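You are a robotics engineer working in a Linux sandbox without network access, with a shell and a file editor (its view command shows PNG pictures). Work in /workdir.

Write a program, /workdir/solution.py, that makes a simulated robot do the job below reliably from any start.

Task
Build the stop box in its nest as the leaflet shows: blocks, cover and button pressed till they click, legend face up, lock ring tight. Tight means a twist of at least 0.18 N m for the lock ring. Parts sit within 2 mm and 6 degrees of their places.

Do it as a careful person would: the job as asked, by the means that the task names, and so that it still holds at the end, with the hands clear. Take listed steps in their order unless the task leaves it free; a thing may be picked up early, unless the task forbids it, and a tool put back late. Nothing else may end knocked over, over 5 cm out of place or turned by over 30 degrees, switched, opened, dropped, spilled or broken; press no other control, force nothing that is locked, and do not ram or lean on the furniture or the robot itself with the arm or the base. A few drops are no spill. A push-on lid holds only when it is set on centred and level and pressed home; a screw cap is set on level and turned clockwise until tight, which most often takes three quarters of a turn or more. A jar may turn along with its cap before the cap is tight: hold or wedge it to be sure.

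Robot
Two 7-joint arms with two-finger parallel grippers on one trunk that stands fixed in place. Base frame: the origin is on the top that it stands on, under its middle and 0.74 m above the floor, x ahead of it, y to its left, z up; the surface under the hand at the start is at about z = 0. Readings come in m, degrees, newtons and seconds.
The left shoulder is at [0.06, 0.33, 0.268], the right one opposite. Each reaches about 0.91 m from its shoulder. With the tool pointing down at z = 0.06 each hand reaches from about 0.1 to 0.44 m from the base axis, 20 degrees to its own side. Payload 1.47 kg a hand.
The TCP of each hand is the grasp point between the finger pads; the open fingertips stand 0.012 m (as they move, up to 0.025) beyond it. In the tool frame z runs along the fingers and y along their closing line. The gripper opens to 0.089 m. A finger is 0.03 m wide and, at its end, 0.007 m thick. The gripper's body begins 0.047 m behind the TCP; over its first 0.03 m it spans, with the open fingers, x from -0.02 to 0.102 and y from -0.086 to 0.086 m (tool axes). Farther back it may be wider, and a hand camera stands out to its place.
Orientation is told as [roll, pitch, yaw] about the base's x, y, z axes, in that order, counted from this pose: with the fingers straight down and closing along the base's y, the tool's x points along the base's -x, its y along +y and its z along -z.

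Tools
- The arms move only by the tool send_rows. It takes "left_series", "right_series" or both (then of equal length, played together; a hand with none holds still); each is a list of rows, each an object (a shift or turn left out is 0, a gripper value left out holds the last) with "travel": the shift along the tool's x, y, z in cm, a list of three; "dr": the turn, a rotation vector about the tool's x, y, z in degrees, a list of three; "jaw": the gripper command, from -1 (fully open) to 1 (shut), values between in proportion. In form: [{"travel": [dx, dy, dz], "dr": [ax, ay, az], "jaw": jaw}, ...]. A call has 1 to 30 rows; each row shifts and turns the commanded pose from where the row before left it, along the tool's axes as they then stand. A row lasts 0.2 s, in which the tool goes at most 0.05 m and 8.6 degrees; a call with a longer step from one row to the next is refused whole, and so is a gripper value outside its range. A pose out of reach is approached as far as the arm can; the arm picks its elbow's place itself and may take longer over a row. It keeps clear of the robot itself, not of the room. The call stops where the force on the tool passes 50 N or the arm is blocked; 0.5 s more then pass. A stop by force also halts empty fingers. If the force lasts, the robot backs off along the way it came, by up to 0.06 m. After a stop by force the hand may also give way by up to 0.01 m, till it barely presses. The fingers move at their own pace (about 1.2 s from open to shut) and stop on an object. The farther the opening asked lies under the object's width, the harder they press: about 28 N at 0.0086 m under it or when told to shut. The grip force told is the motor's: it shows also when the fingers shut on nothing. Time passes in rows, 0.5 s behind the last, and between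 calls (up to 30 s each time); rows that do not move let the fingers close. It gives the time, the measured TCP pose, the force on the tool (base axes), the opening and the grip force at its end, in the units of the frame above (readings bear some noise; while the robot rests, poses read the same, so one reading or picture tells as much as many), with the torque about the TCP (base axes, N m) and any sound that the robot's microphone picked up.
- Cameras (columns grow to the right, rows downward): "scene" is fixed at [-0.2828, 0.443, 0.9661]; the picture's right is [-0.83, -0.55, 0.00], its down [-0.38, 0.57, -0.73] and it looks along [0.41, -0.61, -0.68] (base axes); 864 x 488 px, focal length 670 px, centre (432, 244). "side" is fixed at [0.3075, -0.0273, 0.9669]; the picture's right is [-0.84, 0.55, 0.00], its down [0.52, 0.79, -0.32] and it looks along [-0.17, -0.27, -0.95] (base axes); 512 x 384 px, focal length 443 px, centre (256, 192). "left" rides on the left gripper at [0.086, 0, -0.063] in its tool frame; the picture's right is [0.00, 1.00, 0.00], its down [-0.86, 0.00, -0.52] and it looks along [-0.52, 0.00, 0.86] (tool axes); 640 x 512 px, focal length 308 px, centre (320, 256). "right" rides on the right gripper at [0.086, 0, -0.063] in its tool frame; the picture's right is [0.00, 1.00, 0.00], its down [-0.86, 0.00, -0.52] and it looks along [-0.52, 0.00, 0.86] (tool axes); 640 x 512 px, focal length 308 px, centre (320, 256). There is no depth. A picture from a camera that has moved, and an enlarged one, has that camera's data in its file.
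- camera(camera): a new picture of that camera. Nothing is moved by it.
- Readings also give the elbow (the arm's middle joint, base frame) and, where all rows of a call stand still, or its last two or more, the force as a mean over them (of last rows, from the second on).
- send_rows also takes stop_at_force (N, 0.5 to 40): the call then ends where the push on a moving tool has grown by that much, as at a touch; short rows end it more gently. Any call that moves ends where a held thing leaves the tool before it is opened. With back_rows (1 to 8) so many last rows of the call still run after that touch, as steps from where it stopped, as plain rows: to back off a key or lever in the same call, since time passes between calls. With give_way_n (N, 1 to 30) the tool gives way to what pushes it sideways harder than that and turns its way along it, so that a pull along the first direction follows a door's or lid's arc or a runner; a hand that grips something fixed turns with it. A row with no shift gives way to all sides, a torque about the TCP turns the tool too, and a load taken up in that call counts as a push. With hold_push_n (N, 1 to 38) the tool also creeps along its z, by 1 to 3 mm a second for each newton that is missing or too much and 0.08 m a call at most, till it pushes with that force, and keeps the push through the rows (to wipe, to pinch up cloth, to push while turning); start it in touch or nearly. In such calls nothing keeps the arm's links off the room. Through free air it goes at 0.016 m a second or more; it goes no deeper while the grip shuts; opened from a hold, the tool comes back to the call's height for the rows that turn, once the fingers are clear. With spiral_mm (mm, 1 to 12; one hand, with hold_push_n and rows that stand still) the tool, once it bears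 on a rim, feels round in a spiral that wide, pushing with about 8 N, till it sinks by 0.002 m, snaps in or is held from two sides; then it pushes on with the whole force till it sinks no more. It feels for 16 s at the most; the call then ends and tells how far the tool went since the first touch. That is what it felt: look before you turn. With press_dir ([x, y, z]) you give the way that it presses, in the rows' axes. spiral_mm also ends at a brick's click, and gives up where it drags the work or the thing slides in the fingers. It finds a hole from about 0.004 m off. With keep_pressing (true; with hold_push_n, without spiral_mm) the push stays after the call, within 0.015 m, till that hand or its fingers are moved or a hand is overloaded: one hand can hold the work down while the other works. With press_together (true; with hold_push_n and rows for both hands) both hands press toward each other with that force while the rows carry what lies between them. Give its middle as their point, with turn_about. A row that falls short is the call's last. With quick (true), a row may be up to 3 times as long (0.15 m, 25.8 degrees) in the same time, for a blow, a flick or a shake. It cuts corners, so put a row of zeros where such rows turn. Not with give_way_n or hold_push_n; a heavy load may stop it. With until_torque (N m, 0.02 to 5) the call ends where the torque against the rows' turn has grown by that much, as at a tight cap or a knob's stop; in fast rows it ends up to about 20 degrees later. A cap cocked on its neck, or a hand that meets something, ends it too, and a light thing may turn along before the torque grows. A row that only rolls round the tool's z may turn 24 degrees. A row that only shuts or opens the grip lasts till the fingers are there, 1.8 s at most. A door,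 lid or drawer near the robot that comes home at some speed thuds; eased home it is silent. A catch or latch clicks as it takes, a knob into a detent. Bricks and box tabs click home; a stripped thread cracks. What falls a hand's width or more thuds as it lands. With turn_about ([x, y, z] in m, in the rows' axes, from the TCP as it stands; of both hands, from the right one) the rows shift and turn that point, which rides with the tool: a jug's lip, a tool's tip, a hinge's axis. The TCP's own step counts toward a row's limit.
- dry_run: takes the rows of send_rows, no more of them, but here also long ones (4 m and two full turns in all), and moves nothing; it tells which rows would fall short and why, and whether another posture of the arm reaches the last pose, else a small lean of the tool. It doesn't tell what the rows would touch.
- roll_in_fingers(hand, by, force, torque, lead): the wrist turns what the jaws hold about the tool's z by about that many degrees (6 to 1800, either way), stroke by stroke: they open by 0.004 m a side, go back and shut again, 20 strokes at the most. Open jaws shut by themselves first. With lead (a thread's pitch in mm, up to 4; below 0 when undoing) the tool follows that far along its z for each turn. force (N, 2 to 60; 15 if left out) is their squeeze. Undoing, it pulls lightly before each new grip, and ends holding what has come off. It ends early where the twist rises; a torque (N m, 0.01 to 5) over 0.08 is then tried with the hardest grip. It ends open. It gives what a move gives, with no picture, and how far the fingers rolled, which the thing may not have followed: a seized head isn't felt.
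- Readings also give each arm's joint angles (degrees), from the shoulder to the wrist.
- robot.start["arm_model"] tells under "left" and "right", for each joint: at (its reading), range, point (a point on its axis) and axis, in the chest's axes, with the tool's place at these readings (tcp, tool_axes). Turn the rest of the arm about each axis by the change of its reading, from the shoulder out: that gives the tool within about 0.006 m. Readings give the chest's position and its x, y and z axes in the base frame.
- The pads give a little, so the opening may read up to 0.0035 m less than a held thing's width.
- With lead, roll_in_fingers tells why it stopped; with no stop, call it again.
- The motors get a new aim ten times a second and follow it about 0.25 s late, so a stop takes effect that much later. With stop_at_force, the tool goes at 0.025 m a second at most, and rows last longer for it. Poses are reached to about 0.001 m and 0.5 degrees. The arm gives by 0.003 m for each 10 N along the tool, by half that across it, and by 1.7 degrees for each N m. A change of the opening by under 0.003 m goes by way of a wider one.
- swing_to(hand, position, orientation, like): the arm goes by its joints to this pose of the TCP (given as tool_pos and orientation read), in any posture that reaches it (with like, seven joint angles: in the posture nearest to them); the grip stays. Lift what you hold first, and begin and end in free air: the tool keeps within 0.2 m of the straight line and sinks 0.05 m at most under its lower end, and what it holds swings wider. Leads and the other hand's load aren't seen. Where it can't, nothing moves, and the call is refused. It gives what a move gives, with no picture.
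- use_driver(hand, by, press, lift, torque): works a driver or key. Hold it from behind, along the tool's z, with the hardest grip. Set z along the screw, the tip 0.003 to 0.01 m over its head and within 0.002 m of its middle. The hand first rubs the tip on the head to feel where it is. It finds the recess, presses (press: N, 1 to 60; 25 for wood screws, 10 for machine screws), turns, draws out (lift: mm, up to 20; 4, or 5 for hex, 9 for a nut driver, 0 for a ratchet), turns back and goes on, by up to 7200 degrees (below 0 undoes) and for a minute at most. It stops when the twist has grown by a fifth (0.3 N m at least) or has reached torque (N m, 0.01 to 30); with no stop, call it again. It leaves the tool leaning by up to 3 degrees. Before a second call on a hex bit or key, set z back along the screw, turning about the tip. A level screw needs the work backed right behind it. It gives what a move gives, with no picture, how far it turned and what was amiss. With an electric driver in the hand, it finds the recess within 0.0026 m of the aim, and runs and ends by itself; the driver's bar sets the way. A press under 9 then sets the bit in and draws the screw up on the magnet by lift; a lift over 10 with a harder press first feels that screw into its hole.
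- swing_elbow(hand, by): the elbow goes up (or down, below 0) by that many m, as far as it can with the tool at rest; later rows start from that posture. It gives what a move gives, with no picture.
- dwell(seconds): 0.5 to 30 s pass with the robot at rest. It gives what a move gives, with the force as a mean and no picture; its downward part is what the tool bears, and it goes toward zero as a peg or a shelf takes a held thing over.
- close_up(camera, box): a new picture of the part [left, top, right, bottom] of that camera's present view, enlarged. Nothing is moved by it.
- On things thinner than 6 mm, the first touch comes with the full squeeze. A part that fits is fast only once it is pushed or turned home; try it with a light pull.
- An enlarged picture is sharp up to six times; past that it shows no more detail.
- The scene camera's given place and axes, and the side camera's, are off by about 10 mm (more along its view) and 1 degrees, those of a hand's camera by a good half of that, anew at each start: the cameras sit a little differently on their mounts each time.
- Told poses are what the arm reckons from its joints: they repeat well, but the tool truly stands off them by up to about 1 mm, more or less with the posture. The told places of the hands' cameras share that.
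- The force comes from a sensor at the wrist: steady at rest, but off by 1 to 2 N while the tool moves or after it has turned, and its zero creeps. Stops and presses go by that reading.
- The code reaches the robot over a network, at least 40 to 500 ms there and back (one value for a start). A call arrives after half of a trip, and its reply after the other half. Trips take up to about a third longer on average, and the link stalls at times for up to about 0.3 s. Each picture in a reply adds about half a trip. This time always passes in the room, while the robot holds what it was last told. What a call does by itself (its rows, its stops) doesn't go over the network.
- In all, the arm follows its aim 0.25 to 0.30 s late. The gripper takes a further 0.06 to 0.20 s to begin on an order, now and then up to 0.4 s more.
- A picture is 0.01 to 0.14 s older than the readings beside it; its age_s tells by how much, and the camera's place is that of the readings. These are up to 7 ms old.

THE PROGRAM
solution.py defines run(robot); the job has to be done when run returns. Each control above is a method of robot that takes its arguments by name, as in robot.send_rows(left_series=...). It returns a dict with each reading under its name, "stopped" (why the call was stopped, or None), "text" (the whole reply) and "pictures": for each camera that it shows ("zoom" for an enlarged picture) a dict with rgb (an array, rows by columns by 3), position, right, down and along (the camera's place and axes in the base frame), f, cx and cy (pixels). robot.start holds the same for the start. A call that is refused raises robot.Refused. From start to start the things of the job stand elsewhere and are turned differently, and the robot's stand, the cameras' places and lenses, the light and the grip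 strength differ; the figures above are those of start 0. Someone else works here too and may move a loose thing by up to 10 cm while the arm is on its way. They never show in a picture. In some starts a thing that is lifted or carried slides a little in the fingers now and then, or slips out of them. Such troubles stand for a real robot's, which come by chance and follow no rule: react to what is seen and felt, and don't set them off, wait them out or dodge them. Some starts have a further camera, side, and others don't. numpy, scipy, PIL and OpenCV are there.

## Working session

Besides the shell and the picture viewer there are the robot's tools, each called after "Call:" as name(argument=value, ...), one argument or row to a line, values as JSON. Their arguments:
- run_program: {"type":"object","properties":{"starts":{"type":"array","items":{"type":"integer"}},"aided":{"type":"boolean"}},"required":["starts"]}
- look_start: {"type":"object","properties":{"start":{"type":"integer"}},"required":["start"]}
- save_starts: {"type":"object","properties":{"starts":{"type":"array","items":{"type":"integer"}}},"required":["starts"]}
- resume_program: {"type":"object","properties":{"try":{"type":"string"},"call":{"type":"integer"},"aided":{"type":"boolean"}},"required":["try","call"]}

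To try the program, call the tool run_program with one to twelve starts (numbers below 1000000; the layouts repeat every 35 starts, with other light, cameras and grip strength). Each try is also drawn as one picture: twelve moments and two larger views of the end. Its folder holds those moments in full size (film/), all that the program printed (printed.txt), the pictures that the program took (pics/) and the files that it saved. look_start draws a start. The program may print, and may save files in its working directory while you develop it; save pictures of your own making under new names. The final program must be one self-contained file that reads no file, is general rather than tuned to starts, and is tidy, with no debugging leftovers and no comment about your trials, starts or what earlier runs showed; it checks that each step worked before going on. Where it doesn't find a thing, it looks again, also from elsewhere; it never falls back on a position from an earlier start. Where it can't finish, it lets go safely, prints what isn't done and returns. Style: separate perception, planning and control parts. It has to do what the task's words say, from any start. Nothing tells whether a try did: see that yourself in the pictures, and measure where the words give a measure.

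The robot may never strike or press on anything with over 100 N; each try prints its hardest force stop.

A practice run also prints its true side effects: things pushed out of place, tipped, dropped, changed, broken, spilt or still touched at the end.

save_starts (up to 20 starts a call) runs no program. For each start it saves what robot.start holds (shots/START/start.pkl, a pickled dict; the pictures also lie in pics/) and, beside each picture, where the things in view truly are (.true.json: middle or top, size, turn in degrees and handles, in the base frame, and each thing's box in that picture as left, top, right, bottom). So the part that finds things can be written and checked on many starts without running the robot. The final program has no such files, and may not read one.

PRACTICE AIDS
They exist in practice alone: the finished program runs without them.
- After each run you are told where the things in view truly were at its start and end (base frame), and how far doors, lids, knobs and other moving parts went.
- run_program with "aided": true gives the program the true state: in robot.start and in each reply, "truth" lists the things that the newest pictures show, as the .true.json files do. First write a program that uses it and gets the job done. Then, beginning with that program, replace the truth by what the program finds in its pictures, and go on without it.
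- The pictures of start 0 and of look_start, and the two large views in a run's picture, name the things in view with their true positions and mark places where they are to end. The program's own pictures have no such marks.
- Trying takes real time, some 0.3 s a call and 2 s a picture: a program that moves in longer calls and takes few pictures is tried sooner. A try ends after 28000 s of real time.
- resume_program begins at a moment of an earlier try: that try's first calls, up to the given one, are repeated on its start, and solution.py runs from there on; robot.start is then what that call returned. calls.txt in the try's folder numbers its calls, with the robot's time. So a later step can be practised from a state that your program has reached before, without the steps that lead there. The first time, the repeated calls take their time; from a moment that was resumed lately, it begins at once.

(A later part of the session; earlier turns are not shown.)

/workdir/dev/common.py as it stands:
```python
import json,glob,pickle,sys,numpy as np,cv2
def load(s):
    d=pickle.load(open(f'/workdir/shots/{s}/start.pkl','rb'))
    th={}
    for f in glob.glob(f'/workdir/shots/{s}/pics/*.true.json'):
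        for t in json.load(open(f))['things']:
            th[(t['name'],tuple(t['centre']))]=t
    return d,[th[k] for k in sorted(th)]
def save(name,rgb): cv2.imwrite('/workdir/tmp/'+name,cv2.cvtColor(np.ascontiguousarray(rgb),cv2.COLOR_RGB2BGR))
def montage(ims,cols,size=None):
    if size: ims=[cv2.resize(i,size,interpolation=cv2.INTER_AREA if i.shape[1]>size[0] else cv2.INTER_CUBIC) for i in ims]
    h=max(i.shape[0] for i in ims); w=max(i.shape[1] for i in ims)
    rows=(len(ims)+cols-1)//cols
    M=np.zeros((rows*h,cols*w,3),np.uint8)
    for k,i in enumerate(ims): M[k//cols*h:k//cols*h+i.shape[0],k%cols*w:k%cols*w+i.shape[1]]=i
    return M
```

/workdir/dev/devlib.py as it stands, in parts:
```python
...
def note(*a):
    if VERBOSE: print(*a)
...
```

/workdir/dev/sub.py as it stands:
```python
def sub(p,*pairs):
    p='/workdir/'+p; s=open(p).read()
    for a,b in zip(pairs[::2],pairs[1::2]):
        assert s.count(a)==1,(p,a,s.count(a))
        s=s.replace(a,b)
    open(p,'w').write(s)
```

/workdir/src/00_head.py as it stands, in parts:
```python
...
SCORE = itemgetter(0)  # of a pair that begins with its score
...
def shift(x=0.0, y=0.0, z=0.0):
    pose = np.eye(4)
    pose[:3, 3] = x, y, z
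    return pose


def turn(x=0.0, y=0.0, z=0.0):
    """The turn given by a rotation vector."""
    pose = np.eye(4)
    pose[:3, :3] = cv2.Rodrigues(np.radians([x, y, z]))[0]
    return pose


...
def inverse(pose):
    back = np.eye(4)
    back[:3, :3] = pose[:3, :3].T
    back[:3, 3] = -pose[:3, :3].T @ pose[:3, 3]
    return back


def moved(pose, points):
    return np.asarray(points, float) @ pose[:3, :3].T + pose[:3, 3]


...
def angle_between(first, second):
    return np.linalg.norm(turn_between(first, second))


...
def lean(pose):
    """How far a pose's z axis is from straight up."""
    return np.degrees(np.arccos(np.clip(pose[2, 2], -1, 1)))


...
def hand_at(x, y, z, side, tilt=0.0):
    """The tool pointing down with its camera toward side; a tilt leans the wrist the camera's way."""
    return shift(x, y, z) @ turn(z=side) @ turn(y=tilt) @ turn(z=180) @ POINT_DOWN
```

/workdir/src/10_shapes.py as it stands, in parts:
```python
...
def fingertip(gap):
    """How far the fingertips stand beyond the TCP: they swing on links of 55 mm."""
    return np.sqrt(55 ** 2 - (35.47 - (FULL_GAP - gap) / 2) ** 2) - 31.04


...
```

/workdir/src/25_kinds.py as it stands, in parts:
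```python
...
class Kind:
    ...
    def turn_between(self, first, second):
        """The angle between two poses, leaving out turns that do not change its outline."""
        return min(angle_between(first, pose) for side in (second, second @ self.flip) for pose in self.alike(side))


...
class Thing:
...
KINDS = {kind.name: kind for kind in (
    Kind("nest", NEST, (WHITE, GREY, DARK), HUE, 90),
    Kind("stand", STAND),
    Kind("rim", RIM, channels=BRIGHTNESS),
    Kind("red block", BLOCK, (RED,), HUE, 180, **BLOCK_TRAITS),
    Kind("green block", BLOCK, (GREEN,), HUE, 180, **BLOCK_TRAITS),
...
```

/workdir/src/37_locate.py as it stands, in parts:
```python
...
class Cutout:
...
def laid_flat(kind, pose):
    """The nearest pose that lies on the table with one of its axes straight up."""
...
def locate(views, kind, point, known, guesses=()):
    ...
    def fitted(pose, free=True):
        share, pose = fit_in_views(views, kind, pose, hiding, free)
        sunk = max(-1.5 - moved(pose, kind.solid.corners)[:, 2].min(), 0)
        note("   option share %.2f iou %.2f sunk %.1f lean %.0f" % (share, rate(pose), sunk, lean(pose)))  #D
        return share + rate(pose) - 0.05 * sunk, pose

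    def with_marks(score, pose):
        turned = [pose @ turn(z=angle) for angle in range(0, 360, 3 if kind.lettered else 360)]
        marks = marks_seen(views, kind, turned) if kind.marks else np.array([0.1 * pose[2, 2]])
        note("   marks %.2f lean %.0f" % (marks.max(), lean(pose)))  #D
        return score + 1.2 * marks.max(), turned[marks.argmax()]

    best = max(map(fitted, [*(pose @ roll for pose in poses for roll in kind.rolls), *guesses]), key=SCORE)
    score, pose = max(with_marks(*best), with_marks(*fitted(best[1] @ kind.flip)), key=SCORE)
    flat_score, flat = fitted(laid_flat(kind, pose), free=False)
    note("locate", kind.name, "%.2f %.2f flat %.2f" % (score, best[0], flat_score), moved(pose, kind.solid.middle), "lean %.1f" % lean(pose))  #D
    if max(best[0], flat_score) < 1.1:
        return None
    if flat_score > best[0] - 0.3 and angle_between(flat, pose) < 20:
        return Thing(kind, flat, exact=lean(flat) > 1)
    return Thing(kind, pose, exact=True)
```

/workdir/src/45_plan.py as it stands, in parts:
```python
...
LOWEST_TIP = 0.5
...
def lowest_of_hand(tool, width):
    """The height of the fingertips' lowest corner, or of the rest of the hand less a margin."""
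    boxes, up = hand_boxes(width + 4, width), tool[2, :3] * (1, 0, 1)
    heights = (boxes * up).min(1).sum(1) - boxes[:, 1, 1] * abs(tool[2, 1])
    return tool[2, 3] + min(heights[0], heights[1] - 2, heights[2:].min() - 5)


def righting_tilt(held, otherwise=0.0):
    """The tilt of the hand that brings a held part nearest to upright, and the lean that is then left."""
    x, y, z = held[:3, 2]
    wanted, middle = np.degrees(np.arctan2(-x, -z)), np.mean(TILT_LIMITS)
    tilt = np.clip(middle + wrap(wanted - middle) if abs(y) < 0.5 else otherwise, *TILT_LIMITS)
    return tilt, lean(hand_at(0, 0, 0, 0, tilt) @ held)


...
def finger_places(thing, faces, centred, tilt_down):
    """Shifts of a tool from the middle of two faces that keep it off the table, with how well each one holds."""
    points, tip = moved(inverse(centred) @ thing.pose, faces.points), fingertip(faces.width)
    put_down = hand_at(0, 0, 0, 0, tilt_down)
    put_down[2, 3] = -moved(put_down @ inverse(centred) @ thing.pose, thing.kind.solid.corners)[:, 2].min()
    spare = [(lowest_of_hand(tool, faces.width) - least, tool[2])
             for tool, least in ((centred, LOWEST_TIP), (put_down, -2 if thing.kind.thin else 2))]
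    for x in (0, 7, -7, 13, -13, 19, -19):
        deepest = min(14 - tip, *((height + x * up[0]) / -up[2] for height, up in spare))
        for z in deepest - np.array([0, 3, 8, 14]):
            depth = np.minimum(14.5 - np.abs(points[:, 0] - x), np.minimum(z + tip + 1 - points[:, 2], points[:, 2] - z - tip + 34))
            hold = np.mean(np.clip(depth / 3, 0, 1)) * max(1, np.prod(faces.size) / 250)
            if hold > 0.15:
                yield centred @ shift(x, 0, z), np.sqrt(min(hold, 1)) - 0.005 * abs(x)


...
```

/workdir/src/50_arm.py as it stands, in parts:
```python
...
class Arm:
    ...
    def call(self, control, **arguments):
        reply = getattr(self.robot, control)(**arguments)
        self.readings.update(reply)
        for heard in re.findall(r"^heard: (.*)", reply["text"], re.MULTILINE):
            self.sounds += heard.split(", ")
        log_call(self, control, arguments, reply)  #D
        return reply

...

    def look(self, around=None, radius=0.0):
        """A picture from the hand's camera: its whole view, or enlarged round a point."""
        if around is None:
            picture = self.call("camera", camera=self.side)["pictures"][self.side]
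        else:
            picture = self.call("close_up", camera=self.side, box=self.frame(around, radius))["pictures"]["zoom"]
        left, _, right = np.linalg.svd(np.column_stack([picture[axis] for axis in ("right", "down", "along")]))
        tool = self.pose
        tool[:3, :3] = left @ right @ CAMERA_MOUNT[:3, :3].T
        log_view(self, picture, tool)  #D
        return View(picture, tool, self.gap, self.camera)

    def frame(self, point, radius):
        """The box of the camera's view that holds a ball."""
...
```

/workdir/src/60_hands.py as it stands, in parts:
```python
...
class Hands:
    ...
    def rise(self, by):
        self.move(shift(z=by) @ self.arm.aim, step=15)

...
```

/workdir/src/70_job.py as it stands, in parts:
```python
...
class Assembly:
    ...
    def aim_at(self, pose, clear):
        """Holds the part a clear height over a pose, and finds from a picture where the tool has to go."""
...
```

```bash
cd /workdir; cat src/70_job.py dev/log.py dev/t_fault.py dev/p2.py dev/lg.sh dev/sv.py
```

```text
# ======================================================================================
# Control: the steps of the leaflet
# ======================================================================================

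def round_about(*radii):
    """Offsets to try one after another: the middle, then rings round it."""
    return [(0, 0)] + [(radius * np.cos(angle), radius * np.sin(angle))
                       for radius in radii for angle in np.radians([180, 0, 120, 240, 60, 300])]


@dataclass
class Seat:
    """Where a part goes, in the frame of the box, and how it is brought there."""
    kind: Kind
    pose: np.ndarray
    side: float  # toward which the hand's camera is to stand; None if the part may not be turned for that
    clear: float  # the height over the seat from which the part is aimed
    short_by: float  # a part that stops higher than this over the seat has caught on an edge
    opening: float  # the gap of the fingers as they let go
    lowest: float = -2  # the height over the seat down to which the hand feels for it


class Assembly:
    """Fits the parts one by one."""
    POCKETS = -16.2, 0, 16.2
    TIGHT = 0.25  # N m

    def __init__(self, hands, nest):
        self.hands, self.arm = hands, hands.arms["right"]
        self.box = nest
        self.outward = self.arm.chain.bearing(nest) - heading(nest)
        self.landmark = Thing(KINDS["rim"], np.eye(4))
        self.clicks_due = 0
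        self.presses = []

    def steps(self):
        """What fits each of the parts, in their order."""
        return [partial(self.fit_block, pocket=pocket) for pocket in self.POCKETS] + [
            self.fit_gland, self.fit_cover, self.fit_legend, self.fit_ring, self.fit_button]

    def place(self, seat):
        """Brings a part onto its seat, wherever it lies or falls on the way; returns it as it sits."""
        hands = self.hands
        for _ in range(16):
            try:
                if hands.load:
                    hands.put_aside()
                thing = hands.find(Thing(seat.kind, self.box @ seat.pose))
                if is_at(thing, self.box @ seat.pose):
                    hands.planner.loose.remove(thing)
                elif hands.pick_up(thing, self.box @ seat.pose if seat.side is None else None):
                    thing = self.set_in(seat)
                else:
                    continue
                hands.planner.fixed.append(thing)
                return thing
            except Mishap as mishap:
                print(f"Trying again: {mishap}.")
                note("MISHAP", mishap)  #D
        raise Unfinished(f"the {seat.kind.name} could not be fitted")

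    def set_in(self, seat):
        """Puts the carried part on its seat, lets go and sees that it stays there."""
        hands, pose = self.hands, seat.pose
        if seat.side is not None:
            pose = min(seat.kind.alike(pose), key=lambda pose: abs(wrap(heading(hands.load.tool_for(pose)) - seat.side)))
        if not hands.travel(shift(z=seat.clear + 15) @ hands.load.tool_for(self.box @ pose)):
            raise Mishap("the hand did not get over the box")
        if not any(self.insert(seat, pose, round_about(*radii)) for radii in ([0.75], [1.4], [1, 2])):
            raise Mishap(f"the {seat.kind.name} did not go in")
        hands.release(seat.opening)
        hands.rise(seat.clear + 10)
        thing = Thing(seat.kind, self.box @ pose)
        if not self.sees(thing):
            hands.astray.append(thing)
            raise Mishap(f"the {seat.kind.name} is not seen on its seat")
        return thing

    def sees(self, thing):
        view = self.arm.look(thing.middle, 50)
        log_truth(self.hands, thing.kind, thing.pose)  #D
        return sits_there(view, thing, screens(self.hands.planner.fixed, thing))

    def aim_at(self, pose, clear):
        """Holds the part a clear height over a pose, and finds from a picture where the tool has to go."""
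        hands, load = self.hands, self.hands.load
        hands.move(shift(z=clear) @ load.tool_for(self.box @ pose), step=5, stop_at_force=4)
        view = self.arm.look(moved(self.box @ pose, (0, 0, 0.5 * clear + load.kind.solid.middle[2])), 58)
        held = measure_in_hand(view, load.kind, load.held)
        if held is None:
            load.upright = False
            raise Mishap(f"the {load.kind.name} does not sit in the fingers as it should")
        load.held = held
        landmark = Thing(self.landmark.kind, self.box @ self.landmark.pose)
        parts = [thing for thing in hands.planner.fixed if thing.kind.grips] + [Thing(load.kind, view.tool @ held)]
        self.box = measure_box(view, landmark, screens(parts, landmark)) @ inverse(self.landmark.pose)
        log_truth(hands, load.kind, view.tool @ held)  #D
        return load.tool_for(self.box @ pose)

    def insert(self, seat, pose, offsets):
        """Lowers the part; where it catches on an edge, it is tried a little beside. Tells whether it went in."""
        hands, arm, tool = self.hands, self.arm, self.aim_at(pose, seat.clear)
        for offset in offsets:
            goal = tool @ shift(*offset)
            hands.move(at_height(goal, arm.aim[2, 3]))
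            hands.move(shift(z=seat.lowest) @ goal, step=2, stop_at_force=3)
            note("insert", np.array(offset), "short by %.1f" % (arm.pose[2, 3] - tool[2, 3]))  #D
            if arm.pose[2, 3] < tool[2, 3] + seat.short_by:
                return True
            hands.rise(3)
        hands.move(shift(z=seat.clear) @ goal, step=15)
        return False

    def all_clicked(self):
        return self.arm.sounds.count("snap") - self.arm.sounds.count("pop") >= self.clicks_due

    def click_home(self, tips, gap):
        """Presses on the last part till it has clicked, and on earlier ones if one of them has sprung out."""
        self.clicks_due += 1
        self.presses.append((tips, gap))
        self.press_till_clicked()

    def press_till_clicked(self):
        for forces in ((2, 3, 3, 4, 4, 6, 8), (4, 8, 12, 16, 22)):
            for tips, gap in reversed(self.presses):
                if not self.all_clicked():
                    self.press(self.box @ tips @ shift(z=-fingertip(gap) - 1), gap, forces)
        if not self.all_clicked():
            raise Unfinished("a part does not click home")

    def press(self, touch, gap, forces):
        hands, arm, above = self.hands, self.arm, shift(z=6) @ touch
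        if distance(arm.aim, above) > 70 or angle_between(arm.aim, above) > 15:
            if not hands.travel(shift(z=25) @ touch, gap):
                raise Unfinished("the hand did not get over the box")
        arm.set_gap(gap)
        arm.follow(at_height(above, arm.aim[2, 3]), above, step=10)
        for force in forces:
            arm.follow(shift(z=-12) @ touch, step=1, stop_at_force=force)
            note("press", force, "at %.1f" % (arm.pose[2, 3] - touch[2, 3]))  #D
            if self.all_clicked():
                break
        hands.rise(30)

    def fit_block(self, kind, pocket):
        self.place(Seat(kind, shift(pocket, 0, 10), side=0, clear=48, short_by=3.5, opening=44))
        self.click_home(hand_at(pocket + 7, 0, 51, 0), 14)

    def fit_gland(self, kind):
        self.place(Seat(kind, shift(32.5, 0, 14.5), side=None, clear=44, short_by=5, opening=38))

    def fit_cover(self, kind):
        self.place(Seat(kind, shift(z=29), side=self.outward, clear=30, short_by=3.5, opening=84))
        self.landmark, self.presses = Thing(kind, shift(z=29)), []
        self.click_home(hand_at(0, 0, 62, self.outward + wrap(45 - self.outward, 90)), 62)

    def fit_legend(self, kind):
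        self.place(Seat(kind, shift(z=62), side=None, clear=34, short_by=6, opening=70))

    def fit_ring(self, kind):
        ring = self.place(Seat(kind, shift(z=74), side=self.outward, clear=24, short_by=1.5, opening=44, lowest=-4))
        self.screw_ring()
        ring.pose = at_height(ring.pose, 65)
        if not self.sees(ring):
            raise Unfinished("the lock ring is not down on the legend")
        self.press_till_clicked()

    def round_ring(self, height, wrist):
        """Brings the open fingers round the ring, with the wrist joint at about that angle."""
        tool = hand_at(*self.box[:2, 3], height + fingertip(33), self.arm.chain.bearing(self.box) - wrist)
        if not (self.hands.travel(shift(z=25) @ tool, 44) and self.arm.follow(tool, step=5, stop_at_force=5)):
            raise Unfinished("the fingers did not get round the ring")

    def screw_ring(self):
        """Runs the ring down its thread in light strokes, then tightens it."""
        arm, height = self.arm, 77.0
        self.round_ring(height, -108)
        for stroke in range(16):
            start = arm.aim
            arm.set_gap(29)
            free = arm.roll(216, 24, sink=0.1, until_torque=0.08)
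            height = max(height - 0.9, 68.5)
            arm.set_gap(44)
            if not free or stroke > 11:
                self.round_ring(height, 0)
                if self.tighten():
                    self.hands.rise(50)
                    return
                self.round_ring(height, -108)
            else:
                arm.roll(-216, 24)
                arm.follow(at_height(start, height + fingertip(33)))
        raise Unfinished("the lock ring did not get tight")

    def tighten(self):
        """Turns the ring slowly with the hardest grip; tells whether the twist rose enough."""
        arm = self.arm
        slack = arm.twist
        arm.set_gap(0)
        arm.roll(45, 1.5, until_torque=0.18)
        for _ in range(14):
            if arm.twist - slack > self.TIGHT:
                break
            arm.roll(1.5, 1.5)
        twist = arm.twist
        arm.set_gap(44)
        note("tighten", slack, twist, arm.twist)  #D
        return twist - (slack + arm.twist) / 2 > 0.21

    def fit_button(self, kind):
        button = self.place(Seat(kind, shift(z=79), side=self.outward, clear=25, short_by=6, opening=52, lowest=3))
        self.click_home(hand_at(0, 0, 107, self.outward), 0)
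        self.arm.set_gap(FULL_GAP)
        if not self.sees(button):
            raise Unfinished("the button is not down on its seat")


def run(robot):
    hands = Hands(robot)
    left_to_do = ["red block", "green block", "red block", "gland", "cover", "legend", "ring", "button"]
    try:
        hands.start()
        assembly = Assembly(hands, hands.survey([KINDS[name] for name in left_to_do]))
        for fit in assembly.steps():
            note("STEP", left_to_do[0])  #D
            fit(KINDS[left_to_do[0]])
            del left_to_do[0]
    except Unfinished as trouble:
        print(f"Stopped: {trouble}. Not done: {', '.join(left_to_do)}.")
    hands.withdraw()


import pickle, time, traceback
np.set_printoptions(precision=2, suppress=True, linewidth=200)
LOG = open("log.txt", "w"); VIEWS = []; T0 = time.time()
def vec(T): return np.r_[T[:3, 3], heading(T)]
def note(*words): print(*words, file=LOG, flush=True)
def log_call(arm, control, arguments, reply):
    if control in ("camera", "close_up"): return
    extra = [l[:110] for l in reply["text"].split("\n") if l.startswith(("heard", "stopped"))]
    rows = arguments.get(arm.side + "_series", [])
    note("   ", reply["t"], arm.side[0], control[:5], len(rows), vec(arm.pose), "F", np.array(arm.reading("contact_force")), "tz", arm.twist,
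         "gap %.1f" % arm.gap, arm.reading("grip_force"), "J", np.round(arm.reading("joint angles")).astype(int)[[1, 2, 3, 6]], *extra)
def log_view(arm, picture, tool):
    note("view", len(VIEWS))
    VIEWS.append(dict(f=picture["f"], cx=picture["cx"], cy=picture["cy"], tool=tool, gap=arm.gap, side=arm.side, mount=arm.camera.mount,
                      tint=(arm.camera.table_tint, arm.camera.contrast), truth=arm.readings.get("truth")))
    pickle.dump(VIEWS, open("views.pkl", "wb"))
def log_things(hands):
    for t in hands.planner.loose: note("thing", t.kind.name, vec(t.pose), round(getattr(t, "score", 0), 2))
def log_truth(hands, kind, pose):
    key = {"red block": "red contact", "green block": "green contact", "cover": "box cover", "ring": "lock ring"}.get(kind.name, kind.name)
    c = moved(pose, kind.solid.middle); VIEWS[-1].setdefault("items", []).append((kind.name, pose)); pickle.dump(VIEWS, open("views.pkl", "wb"))
    ts = [t for t in hands.arm.readings.get("truth") or [] if key in t["name"]]
    if ts:
        t = min(ts, key=lambda t: np.linalg.norm(np.multiply(t["centre"], 1000) - c))
        note("truth", kind.name, "err", c - np.multiply(t["centre"], 1000), "yaw %.1f" % wrap(heading(pose) - t["yaw"], kind.period or 360), "tilt", t["tilt"], "lean %.1f" % lean(pose), t["foot_top_z"])
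_run = run
def run(robot):
    try: _run(robot)
    except Exception: note(traceback.format_exc()); raise
    finally: note("real time %.0f" % (time.time() - T0))


# Practice only: makes carried parts fall, to exercise the recovery.
_Hands = Hands
class Hands(_Hands):
    def survey(self, kinds):
        nest = _Hands.survey(self, kinds)
        self.rng = np.random.default_rng(int(self.arm.camera.mount[0, 3] * 1e5) + FAULT_SEED)
        names = FAULT_KINDS or list(self.rng.choice(["red block", "green block", "gland", "cover", "legend", "ring", "button"], FAULT_COUNT, replace=False))
        self.faults = {n: int(self.rng.choice(FAULT_WHEN)) for n in names}
        note("FAULTS", self.faults)
        return nest
    def check_load(self):
        load, arm = self.load, self.arm
        if load and load.grasp.final and load.kind.name in self.faults:
            self.faults[load.kind.name] -= 1
            if self.faults[load.kind.name] <= 0:
                del self.faults[load.kind.name]
                note("FAULT", load.kind.name, vec(arm.pose))
                high = arm.pose[2, 3] > 140
                way = self.rng.uniform(-24, 24, 2) * high
                rows = arm.rows([shift(*way, 3) @ arm.aim @ turn(*self.rng.uniform(-1, 1, 3) * (14, 14, 20) * high)], 8, 5)
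                rows[0]["jaw"] = arm.jaw(load.width + 6)
                arm.play(rows); arm.set_gap(load.width + 6); arm.follow(shift(z=0 if high else 40) @ arm.aim); arm.set_gap(0)
        _Hands.check_load(self)
from devlib import *
P=Planner(chains()); P.room.cloud=TRUNK.cloud
for name,T in (('legend',shift(z=2.9)@turn(x=180)),('legend',shift(z=29.2)@turn(x=90)),('ring',shift(z=16.1)@turn(x=90)),('button',shift(z=28)@turn(x=180)),('button',turn(x=53)),('button',turn(x=90)),('cover',turn(x=137)),('cover',turn(x=90)),('gland',turn(x=180)),('gland',turn(x=60)),('gland',turn(x=90)),('gland',turn(y=-90)),('red block',turn(x=90)),('red block',turn(y=90)),('red block',turn(y=162)),('red block',turn(y=180))):
    k=KINDS[name]; T=shift(300,-80,0)@turn(z=20)@T; T[2,3]-=moved(T,k.solid.corners)[:,2].min()
    th=Thing(k,T,True); P.loose=[th]; g=P.grasp(th)
    if g is None: print(name,'%.0f'%lean(T),None); continue
    load=Load(th,g,g.tool,g.width); P.loose=[]; t=next(P.places(g.side,load,g.tool))
    print(name,'lean %.0f'%lean(T),g.side,'w',g.width,'tool lean %.0f'%(180-lean(g.tool)),'slope %.0f'%np.degrees(np.arcsin(g.tool[2,1])),'cost %.0f'%g.cost,'held',moved(load.held,k.solid.middle),'-> tool lean %.0f part lean %.0f low %.1f'%(180-lean(t),lean(t@load.held),moved(t@load.held,k.solid.corners)[:,2].min()),t[:3,3])
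#!/bin/bash
# lg.sh run [pattern-from] [lines]: condensed log
f=/workdir/runs/$1/log.txt
grep -v "option\|  marks\|^thing\|^view\|^settle" $f | sed 's/stopped in row \([0-9]*\) ([a-z]* hand): \(.\{22\}\).*/STOP \2/; s/  */ /g; s/ r send_/ /; s/ tz [-0-9.]*//' | awk -v p="$2" -v n="${3:-60}" '($0 ~ p || on){on=1; if(c++<n) print}' | cut -c1-170
from devlib import *
# sv.py run i j k ... : show views
V,get=run_views(sys.argv[1]); ims=[]
for i in map(int,sys.argv[2:]):
    v=get(i); im=draw(v,[(KINDS[n].solid,T) for n,T in v.info.get('items',[])]).copy(); cv2.putText(im,str(i),(5,20),0,.7,(255,255,255),2); ims.append(im)
save('o.png',montage(ims,3 if len(ims)!=4 else 2,(480,384) if len(ims)>2 else None))
```

```bash
cd /workdir/dev; cat > /tmp/d.py <<'E'
from devlib import *
k=KINDS['legend']; T=shift(300,-80,2.9)@turn(x=180); th=Thing(k,T,True)
faces=k.faces[0]; frame=T@faces.frame; across=frame[:3,1]
for tilt in (0,15,31):
    side=np.degrees(np.arctan2(across[1], across[0])) + 90
    tool=shift(*frame[:3,3])@turn(z=side)@hand_at(0,0,0,0,tilt)
    td,ll=righting_tilt(inverse(tool)@T); print(tilt,td,ll)
    points, tip = moved(inverse(tool) @ th.pose, faces.points), fingertip(faces.width)
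    put_down = hand_at(0, 0, 0, 0, td)
    put_down[2, 3] = -moved(put_down @ inverse(tool) @ T, k.solid.corners)[:, 2].min()
    spare = [(lowest_of_hand(t, faces.width) - least, t[2]) for t, least in ((tool, LOWEST_TIP), (put_down, -2))]
    print(spare)
    for x in (0,7,-7,13,-13,19,-19):
        ds=[(height + x * up[0]) / -up[2] for height, up in spare]
        z=min(14-tip,*ds)
        depth = np.minimum(14.5 - np.abs(points[:, 0] - x), np.minimum(z + tip + 1 - points[:, 2], points[:, 2] - z - tip + 34))
        print('  ',x,np.round(ds,1),round(tip,1),np.mean(np.clip(depth/3,0,1)).round(2))
E
PYTHONPATH=. python3 /tmp/d.py; cat t_flip.py; cat devlib.py | head -60
```

```text
def run(robot):
    try: _flip(robot)
    except Exception: note(traceback.format_exc()); raise

def _flip(robot):
    hands = Hands(robot); hands.start()
    names = ["red block", "green block", "red block", "gland", "cover", "legend", "ring", "button"]
    nest = hands.survey([KINDS[n] for n in names]); P = hands.planner; arm = hands.arm; kind = KINDS["legend"]
    rng = np.random.default_rng(int(arm.camera.mount[0, 3] * 1e5))
    hands.pick_up(next(t for t in P.loose if t.kind is kind)); hands.put_aside()
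    spot = P.loose.pop(0).pose
    def truth():
        arm.look(); return next((t for t in arm.readings["truth"] if "legend" in t["name"]), None)
    pose = spot
    for trial in range(18):
        mode = ("plain", "touch", "plainhigh", "tilt20", "touch", "tilt30")[trial % 6]
        side = arm.chain.bearing(pose) + rng.uniform(-90, 90)
        tilt = int(mode[4:]) if mode.startswith("tilt") else 0
        if not hands.travel(hand_at(*pose[:2, 3], 90, side), 74): note("no way"); continue
        t = truth()
        if t is None: note("LOST"); break
        rough = shift(*np.multiply(t["centre"][:2], 1000))
        if distance(rough, pose) > 10: hands.travel(hand_at(*rough[:2, 3], 90, side), 74)
        pose = measure_on_table(arm.look(rough[:3, 3], 50), Thing(kind, rough))
        if pose is None: note("not measured"); pose = rough
        tool = hand_at(*pose[:2, 3], 0, side, tilt) @ shift(z=-fingertip(58))
        if tilt:
            corner = moved(tool, (14.5, 0, fingertip(58)))
            tool = shift(*(pose[:3, 3] - corner) + 1.2 * turn(z=side)[:3, 0]) @ tool
        if mode.startswith("plain"):
            tool = shift(z=0.5 if mode == "plain" else 2.0) @ tool
            arm.follow(shift(z=40) @ tool); arm.follow(tool, step=5, stop_at_force=5)
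        else:
            arm.follow(shift(z=40) @ tool, gap=64); arm.follow(shift(z=5) @ tool, step=10)
            arm.follow(shift(z=-5) @ tool, step=1, stop_at_force=2)
        z0 = arm.pose[2, 3] - tool[2, 3]
        arm.set_gap(48)
        gap, force, z1, tq = arm.gap, arm.reading("contact_force"), arm.pose[2, 3] - tool[2, 3], arm.reading("torque")
        here = arm.pose
        arm.follow(shift(z=40) @ arm.aim, step=15)
        note("RESULT", mode, "z %.1f %.1f gap %.1f -> %.1f" % (z0, z1, gap, arm.gap), force, np.round(np.array(tq) @ here[:3, :3], 2), "err", (pose - rough)[:2, 3])
        if arm.gap > 55:
            if tilt:
                t = truth(); note("   in hand", t and (t["centre"], t["tilt"]))
            back = shift(*(spot - pose)[:2, 3].clip(-8, 8)) @ here
            arm.follow(shift(z=6) @ back, step=10); arm.follow(shift(z=1.5) @ back, step=2, stop_at_force=2)
            pose = shift(*(spot - pose)[:2, 3].clip(-8, 8)) @ pose
        arm.set_gap(74); arm.follow(shift(z=50) @ arm.aim, step=15)
    hands.withdraw()
import glob
from common import *
np.set_printoptions(precision=2,suppress=True,linewidth=170)
for _f in sorted(glob.glob('/workdir/src/[0-9]*.py')): exec(compile(open(_f).read(),_f,'exec'))
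def pic_tool(p):
    T=np.eye(4); u,_,vt=np.linalg.svd(np.column_stack([p['right'],p['down'],p['along']])); T[:3,:3]=u@vt; T[:3,3]=np.array(p['position'])*1000
    return T@inverse(CAMERA_MOUNT)
def draw(v,items,flip=True):
    im=np.ascontiguousarray(v.rgb.copy())
    for solid,pose,*scr in items:
        e=v.edges(solid,pose,*scr)
        for u,o in zip(e.pixels,e.outline): cv2.circle(im,tuple(np.round(u*16).astype(int)),14,(255,0,255) if o else (0,255,255),-1,cv2.LINE_AA,4)
    return im[::-1,::-1] if flip else im
class Cam(Camera):
    def __init__(s,m=None): Camera.__init__(s); s.mount=CAMERA_MOUNT if m is None else m
def LV(run,name,cam):
    d=pickle.load(open(f'/workdir/runs/{run}/{name}.pkl','rb')); return View(d,d['tool'],d['gap'],cam)
def things(run): return pickle.load(open(f'/workdir/runs/{run}/things.pkl','rb'))
def vec(T): return np.r_[T[:3,3],turn_between(np.eye(4),T)]
import os
RUN={int(p.split('start')[-1]):os.path.basename(p) for p in sorted(glob.glob('/workdir/runs/02[1-4]_start*'))}
def has(run,n): return os.path.exists(f'/workdir/runs/{run}/{n}.pkl')
def tpose(t): return shift(t['centre'][0]*1000,t['centre'][1]*1000,0)@turn(z=t['yaw'])
BUNDLE=pickle.load(open('/workdir/dev/bundle.pkl','rb'))
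def truecam(s):
    c=Cam(CAMERA_MOUNT@motion(BUNDLE[s][:6])); c.learn_colours([LV(RUN[s],n,c) for n in ('s2','s3','s5')]); return c
def true_parts(s):
    out=[]
    for t in things(RUN[s]):
        n=t['name']
        for key,name,solid in (('red contact','red block',BLOCK),('green contact','green block',BLOCK),('gland','gland',GLAND),('box cover','cover',COVER),('legend','legend',LEGEND),('lock ring','ring',RING),('mushroom','button',BUTTON),('box base','nest',NEST)):
            if key in n:
                T=tpose(t)
                if name=='gland': T=T@shift(-12,0,0)
                if name=='legend': T[2,3]=16
                if name=='cover': T[2,3]=0
                if not any(o[0]==name and distance(o[2],T)<8 for o in out): out.append((name,solid,T))
    return out
PAL=np.array([(150,200,170),(255,0,0),(0,120,0),(255,220,0),(60,60,200),(255,255,255),(30,70,70),(150,100,60),(0,0,0),(120,0,120)],np.uint8)
def crop(v,pt,half=45,size=200,labels=True,items=()):
    c=v.project(np.array(pt,float)); o=c-half; k=size/(2*half)
    M=np.array([[k,0,-k*o[0]],[0,k,-k*o[1]]])
    im=cv2.warpAffine(v.rgb,M,(size,size),flags=cv2.INTER_CUBIC)
    for S,T in items:
        for u in v.edges(S,T).pixels: cv2.circle(im,tuple(np.round((u-o)*k*16).astype(int)),12,(255,0,255),-1,cv2.LINE_AA,4)
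    if not labels: return im[::-1,::-1]
    return np.vstack([im[::-1,::-1],cv2.warpAffine(PAL[v.colours],M,(size,size),flags=cv2.INTER_NEAREST)[::-1,::-1]])
def chains():
    d,_=load(0); chest=shift(*np.multiply(d['chest position'],1000)); chest[:3,:3]=np.transpose(d['chest axes'])
    return {side:Chain(d['arm_model'][side],chest) for side in ('right','left')}
def note(*a):
    if VERBOSE: print(*a)
VERBOSE=False
def run_views(run):
    """Views of a logged run, by index."""
    d=f'/workdir/runs/{run}'; V=pickle.load(open(d+'/views.pkl','rb'))
    files=[f for f in sorted(glob.glob(d+'/pics/*.png')) if not os.path.basename(f).startswith('000')]
    def get(i,mount=None):
        v=V[i]; cam=Cam(V[-1]['mount'] if mount is None and v['side']=='right' else mount)
        cam.table_tint,cam.contrast=next((x['tint'] for x in V[::-1] if x['side']==v['side']))Traceback (most recent call last):
  File "/tmp/d.py", line 1, in <module>
    from devlib import *
  File "/workdir/dev/devlib.py", line 2, in <module>
    from common import *
  File "/workdir/dev/common.py", line 1, in <module>
    import json,glob,pickle,sys,numpy as np,cv2
ModuleNotFoundError: No module named 'cv2'
```

```bash
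cd /workdir/dev; echo $PYTHONPATH; PYTHONPATH=.:$PYTHONPATH python3 /tmp/d.py; cat sub.py
```

```text
0 -72.0 108.0
[(np.float64(-19.24774853419518), array([-0. ,  0. , -1. ,  1.4])), (np.float64(9.58922310696542), array([ 0.95, -0.  , -0.31, 28.08]))]
   0 [-19.2  31. ] 20.1 0.62
   7 [-19.2  52.6] 20.1 0.62
   -7 [-19.2   9.5] 20.1 0.62
   13 [-19.2  71. ] 20.1 0.35
   -13 [-19.2  -9. ] 20.1 0.35
   19 [-19.2  89.5] 20.1 0.0
   -19 [-19.2 -27.4] 20.1 0.0
15 -72.0 93.0
[(np.float64(-22.443516327294653), array([-0.26,  0.  , -0.97,  1.4 ])), (np.float64(10.762555014491259), array([ 0.95, -0.  , -0.31, 29.25]))]
   0 [-23.2  34.8] 20.1 0.0
   7 [-25.1  56.4] 20.1 0.0
   -7 [-21.4  13.3] 20.1 0.1
   13 [-26.7  74.8] 20.1 0.0
   -13 [-19.8  -5.2] 20.1 0.23
   19 [-28.3  93.3] 20.1 0.0
   -19 [-18.1 -23.6] 20.1 0.0
31 -72.0 77.0
[(np.float64(-24.095562349931836), array([-0.52,  0.  , -0.86,  1.4 ])), (np.float64(10.222183456708184), array([ 0.95, -0.  , -0.31, 28.71]))]
   0 [-28.1  33.1] 20.1 0.0
   7 [-32.3  54.6] 20.1 0.0
   -7 [-23.9  11.5] 20.1 0.0
   13 [-35.9  73.1] 20.1 0.0
   -13 [-20.3  -6.9] 20.1 0.13
   19 [-39.5  91.6] 20.1 0.0
   -19 [-16.7 -25.4] 20.1 0.0
def sub(p,*pairs):
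    p='/workdir/'+p; s=open(p).read()
    for a,b in zip(pairs[::2],pairs[1::2]):
        assert s.count(a)==1,(p,a,s.count(a))
        s=s.replace(a,b)
    open(p,'w').write(s)
```

```bash
cd /workdir/dev; cat > /tmp/e.py <<'E'
from sub import sub
sub('src/45_plan.py','if hold > 0.15:','if hold > 0.12:')
sub('src/50_arm.py','''    def look(self, around''','''    def rest(self):
        self.call("dwell", seconds=0.5)

    def look(self, around''')
sub('src/70_job.py','''        hands, arm, tool = self.hands, self.arm, self.aim_at(pose, seat.clear)
        for offset''','''        hands, arm, tool = self.hands, self.arm, self.aim_at(pose, seat.clear)
        clicks = self.clicks()
        for offset''',
'''                return True
            hands.rise(3)
''','''                return True
            arm.rest()
            if self.clicks() > clicks:
                return True
            hands.rise(3)
''',
'''    def all_clicked(self):
        return self.arm.sounds.count("snap") - self.arm.sounds.count("pop") >= self.clicks_due
''','''    def clicks(self):
        """How many parts have been heard to click home and have stayed there."""
        return self.arm.sounds.count("snap") - self.arm.sounds.count("pop")

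    def all_clicked(self):
        return self.clicks() >= self.clicks_due
''')
sub('src/37_locate.py','''    best = max(map(fitted, [*(pose @ roll for pose in poses for roll in kind.rolls), *guesses]), key=SCORE)
    score, pose = max(with_marks(*best), with_marks(*fitted(best[1] @ kind.flip)), key=SCORE)
    flat_score, flat = fitted(laid_flat(kind, pose), free=False)
    note("locate", kind.name, "%.2f %.2f flat %.2f" % (score, best[0], flat_score), moved(pose, kind.solid.middle), "lean %.1f" % lean(pose))  #D
    if max(best[0], flat_score) < 1.1:
        return None
    if flat_score > best[0] - 0.3 and angle_between(flat, pose) < 20:
        return Thing(kind, flat, exact=lean(flat) > 1)
    return Thing(kind, pose, exact=True)

''','''    def best_fit(starts, free):
        """The best fit from some starts, and its pose turned the way up that the marks tell."""
        best = max((fitted(pose, free) for pose in starts), key=SCORE)
        best = max(best, fitted(best[1], free), key=SCORE)
        flipped = fitted(best[1] @ kind.flip if free else laid_flat(kind, best[1] @ kind.flip), free)
        return max(best[0], flipped[0]), max(with_marks(*best), with_marks(*flipped), key=SCORE)[1]

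    starts = [*(pose @ roll for pose in poses for roll in kind.rolls), *guesses]
    score, pose = best_fit(starts, free=True)
    flat_score, flat = best_fit([laid_flat(kind, start) for start in (pose, *starts[::3])], free=False)
    note("locate", kind.name, "%.2f flat %.2f" % (score, flat_score), moved(pose, kind.solid.middle), "lean %.1f %.1f" % (lean(pose), lean(flat)))  #D
    if max(score, flat_score) < 1.1:
        return None
    if flat_score > score - (0.3 if kind.turn_between(flat, pose) < 20 else 0.05):
        return Thing(kind, flat, exact=lean(flat) > 1)
    return Thing(kind, pose, exact=True)
''')
E
PYTHONPATH=.:$PYTHONPATH python3 /tmp/e.py; python3 p2.py; cat l1.py
```

```text
legend lean 180 right w 58 tool lean 31 slope 0 cost 55 held [12.97  0.   20.26] -> tool lean 72 part lean 77 low 0.0 [ 315.64 -100.16   22.62]
legend lean 90 right w 58 tool lean 0 slope 0 cost 16 held [-7.05 -0.    6.15] -> tool lean 72 part lean 18 low 2.6 [305.83 -83.18  21.49]
ring lean 90 right w 32.8 tool lean 15 slope 0 cost 18 held [-13.    -0.    17.19] -> tool lean 72 part lean 3 low 0.0 [ 310.16 -106.68   23.51]
button lean 180 right w 39.6 tool lean 31 slope 0 cost 66 held [-1.55  0.   17.06] -> tool lean 72 part lean 77 low 0.0 [311.87 -93.64  26.75]
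button lean 53 right w 39.6 tool lean 0 slope 0 cost 7 held [-2.4   0.   19.65] -> tool lean 53 part lean 0 low 0.0 [ 290.61 -100.87   27.74]
button lean 90 right w 39.6 tool lean 15 slope 0 cost 13 held [-2.9   0.   19.58] -> tool lean 72 part lean 3 low -0.0 [ 312.86 -111.35   23.33]
cover lean 137 right w 68 tool lean 31 slope 0 cost 48 held [12.59 -0.   21.5 ] -> tool lean 72 part lean 34 low 0.0 [ 308.23 -119.97   36.06]
cover lean 90 right w 68 tool lean 15 slope 0 cost 13 held [12.65  0.   21.78] -> tool lean 72 part lean 3 low -0.0 [ 316.31 -133.32   24.27]
gland lean 180 right w 33.8 tool lean 15 slope 0 cost 69 held [-6.94  0.05 19.05] -> tool lean 72 part lean 93 low 0.0 [311.94 -77.86  26.11]
gland lean 60 right w 33.8 tool lean 0 slope 0 cost 9 held [-6.78 -0.05 20.9 ] -> tool lean 60 part lean 0 low 0.0 [ 312.69 -108.77   26.68]
gland lean 90 right w 33.8 tool lean 15 slope 0 cost 14 held [-6.76 -0.05 19.54] -> tool lean 72 part lean 3 low -0.0 [ 328.29 -110.26   23.49]
gland lean 90 right w 26 tool lean 15 slope 0 cost 27 held [-10.12  -0.    13.51] -> tool lean 72 part lean 3 low 0.0 [ 276.86 -104.42   25.02]
red block lean 90 right w 12 tool lean 15 slope 0 cost 13 held [ 1.93  0.   24.2 ] -> tool lean 72 part lean 3 low 0.0 [ 315.81 -132.45   28.45]
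red block lean 90 right w 34 tool lean 15 slope 0 cost 13 held [ 1.93 -0.   21.11] -> tool lean 72 part lean 3 low -0.0 [323.59 -84.36  26.92]
red block lean 162 right w 34 tool lean 31 slope 0 cost 58 held [-5.49 -0.   13.94] -> tool lean 72 part lean 59 low 0.0 [322.01 -91.39  25.48]
red block lean 180 right w 12 tool lean 31 slope 0 cost 65 held [ 1.03 -0.   25.6 ] -> tool lean 72 part lean 77 low 0.0 [300.33 -85.36  28.29]
from drops import *
import devlib, time
from multiprocessing import Pool
class R0(Room):
    def __init__(s,h): s.cells=np.moveaxis(np.mgrid[-160:800:8,-880:600:8],0,-1).astype(float); s.heights=h
def one(run):
    D=[r for r in all_drops(run.split('_')[0]) if r['run']==run]; V,get=run_views(run); found=[]; out=[]
    for r in D:
        kind=KINDS[r['name']]; c=np.multiply(r['truth']['centre'],1000)
        if WANT and not any(w in r['name'] for w in WANT): found.append(Thing(kind,shift(*c-kind.solid.middle))); continue
        known=[Thing(KINDS[n],T) for n,T in r['fixed']+r['loose']]+found
        t0=time.time(); R=R0(r['heights']); pts=[p for _,p in sorted(strays([get(i) for i in r['wide']],kind,known),key=lambda q:-q[0]*(0.1 if R.height_at(q[1]) else 1))]
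        rank=next((k for k,p in enumerate(pts) if np.linalg.norm(p-c)<25),None)
        point=pts[rank] if rank is not None else r['point']; t1=time.time()
        views=[get(i) for i in r['close']]; notes=[]; devlib.note=lambda *a: notes.append(' '.join(map(str,a)))
        th=locate(views,kind,point,known); t2=time.time()
        line='%s/%d %s stray %s/%d d%.0f | %s'%(run[9:],r['k'],r['name'],rank,len(pts),np.linalg.norm(point-c),notes[-1].split('[')[0][-20:])
        if th: line+='err %s lean %.0f/%d'%((th.middle-c).round(1),lean(th.pose),r['truth']['tilt'])+(' yaw %.0f'%wrap(heading(th.pose)-r['truth']['yaw'],kind.period or 360) if r['truth']['tilt']<5 and kind.name not in('ring','button') else '')+(' BAD' if abs(lean(th.pose)-r['truth']['tilt'])>6 else '')
        else: line+='NONE'
        line+=' %.0fs'%(t2-t1)
        if VERB: line+='\n'+'\n'.join(notes[:-1])
        found.append(th or Thing(kind,shift(*c-kind.solid.middle)))
        row=[crop(v,c,(kind.solid.radius+6)*v.scale(c),150,False,[(kind.solid,th.pose)] if th else []).copy() for v in views]
        cv2.putText(row[0],'%s/%d'%(run[9:],r['k']),(2,12),0,.45,(255,255,255),1)
        out.append((r['name'].split()[-1],line,montage(row,3)))
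    return out
WANT=[a for a in sys.argv[2:] if a!='-v']; VERB='-v' in sys.argv
if __name__=='__main__':
    R=sorted(sum(Pool(2).map(one,sorted({r['run'] for r in all_drops(sys.argv[1])}),1),[]),key=lambda o:o[0])
    for o in R: print(o[1])
    save('o.png',montage([o[2] for o in R],4))
```

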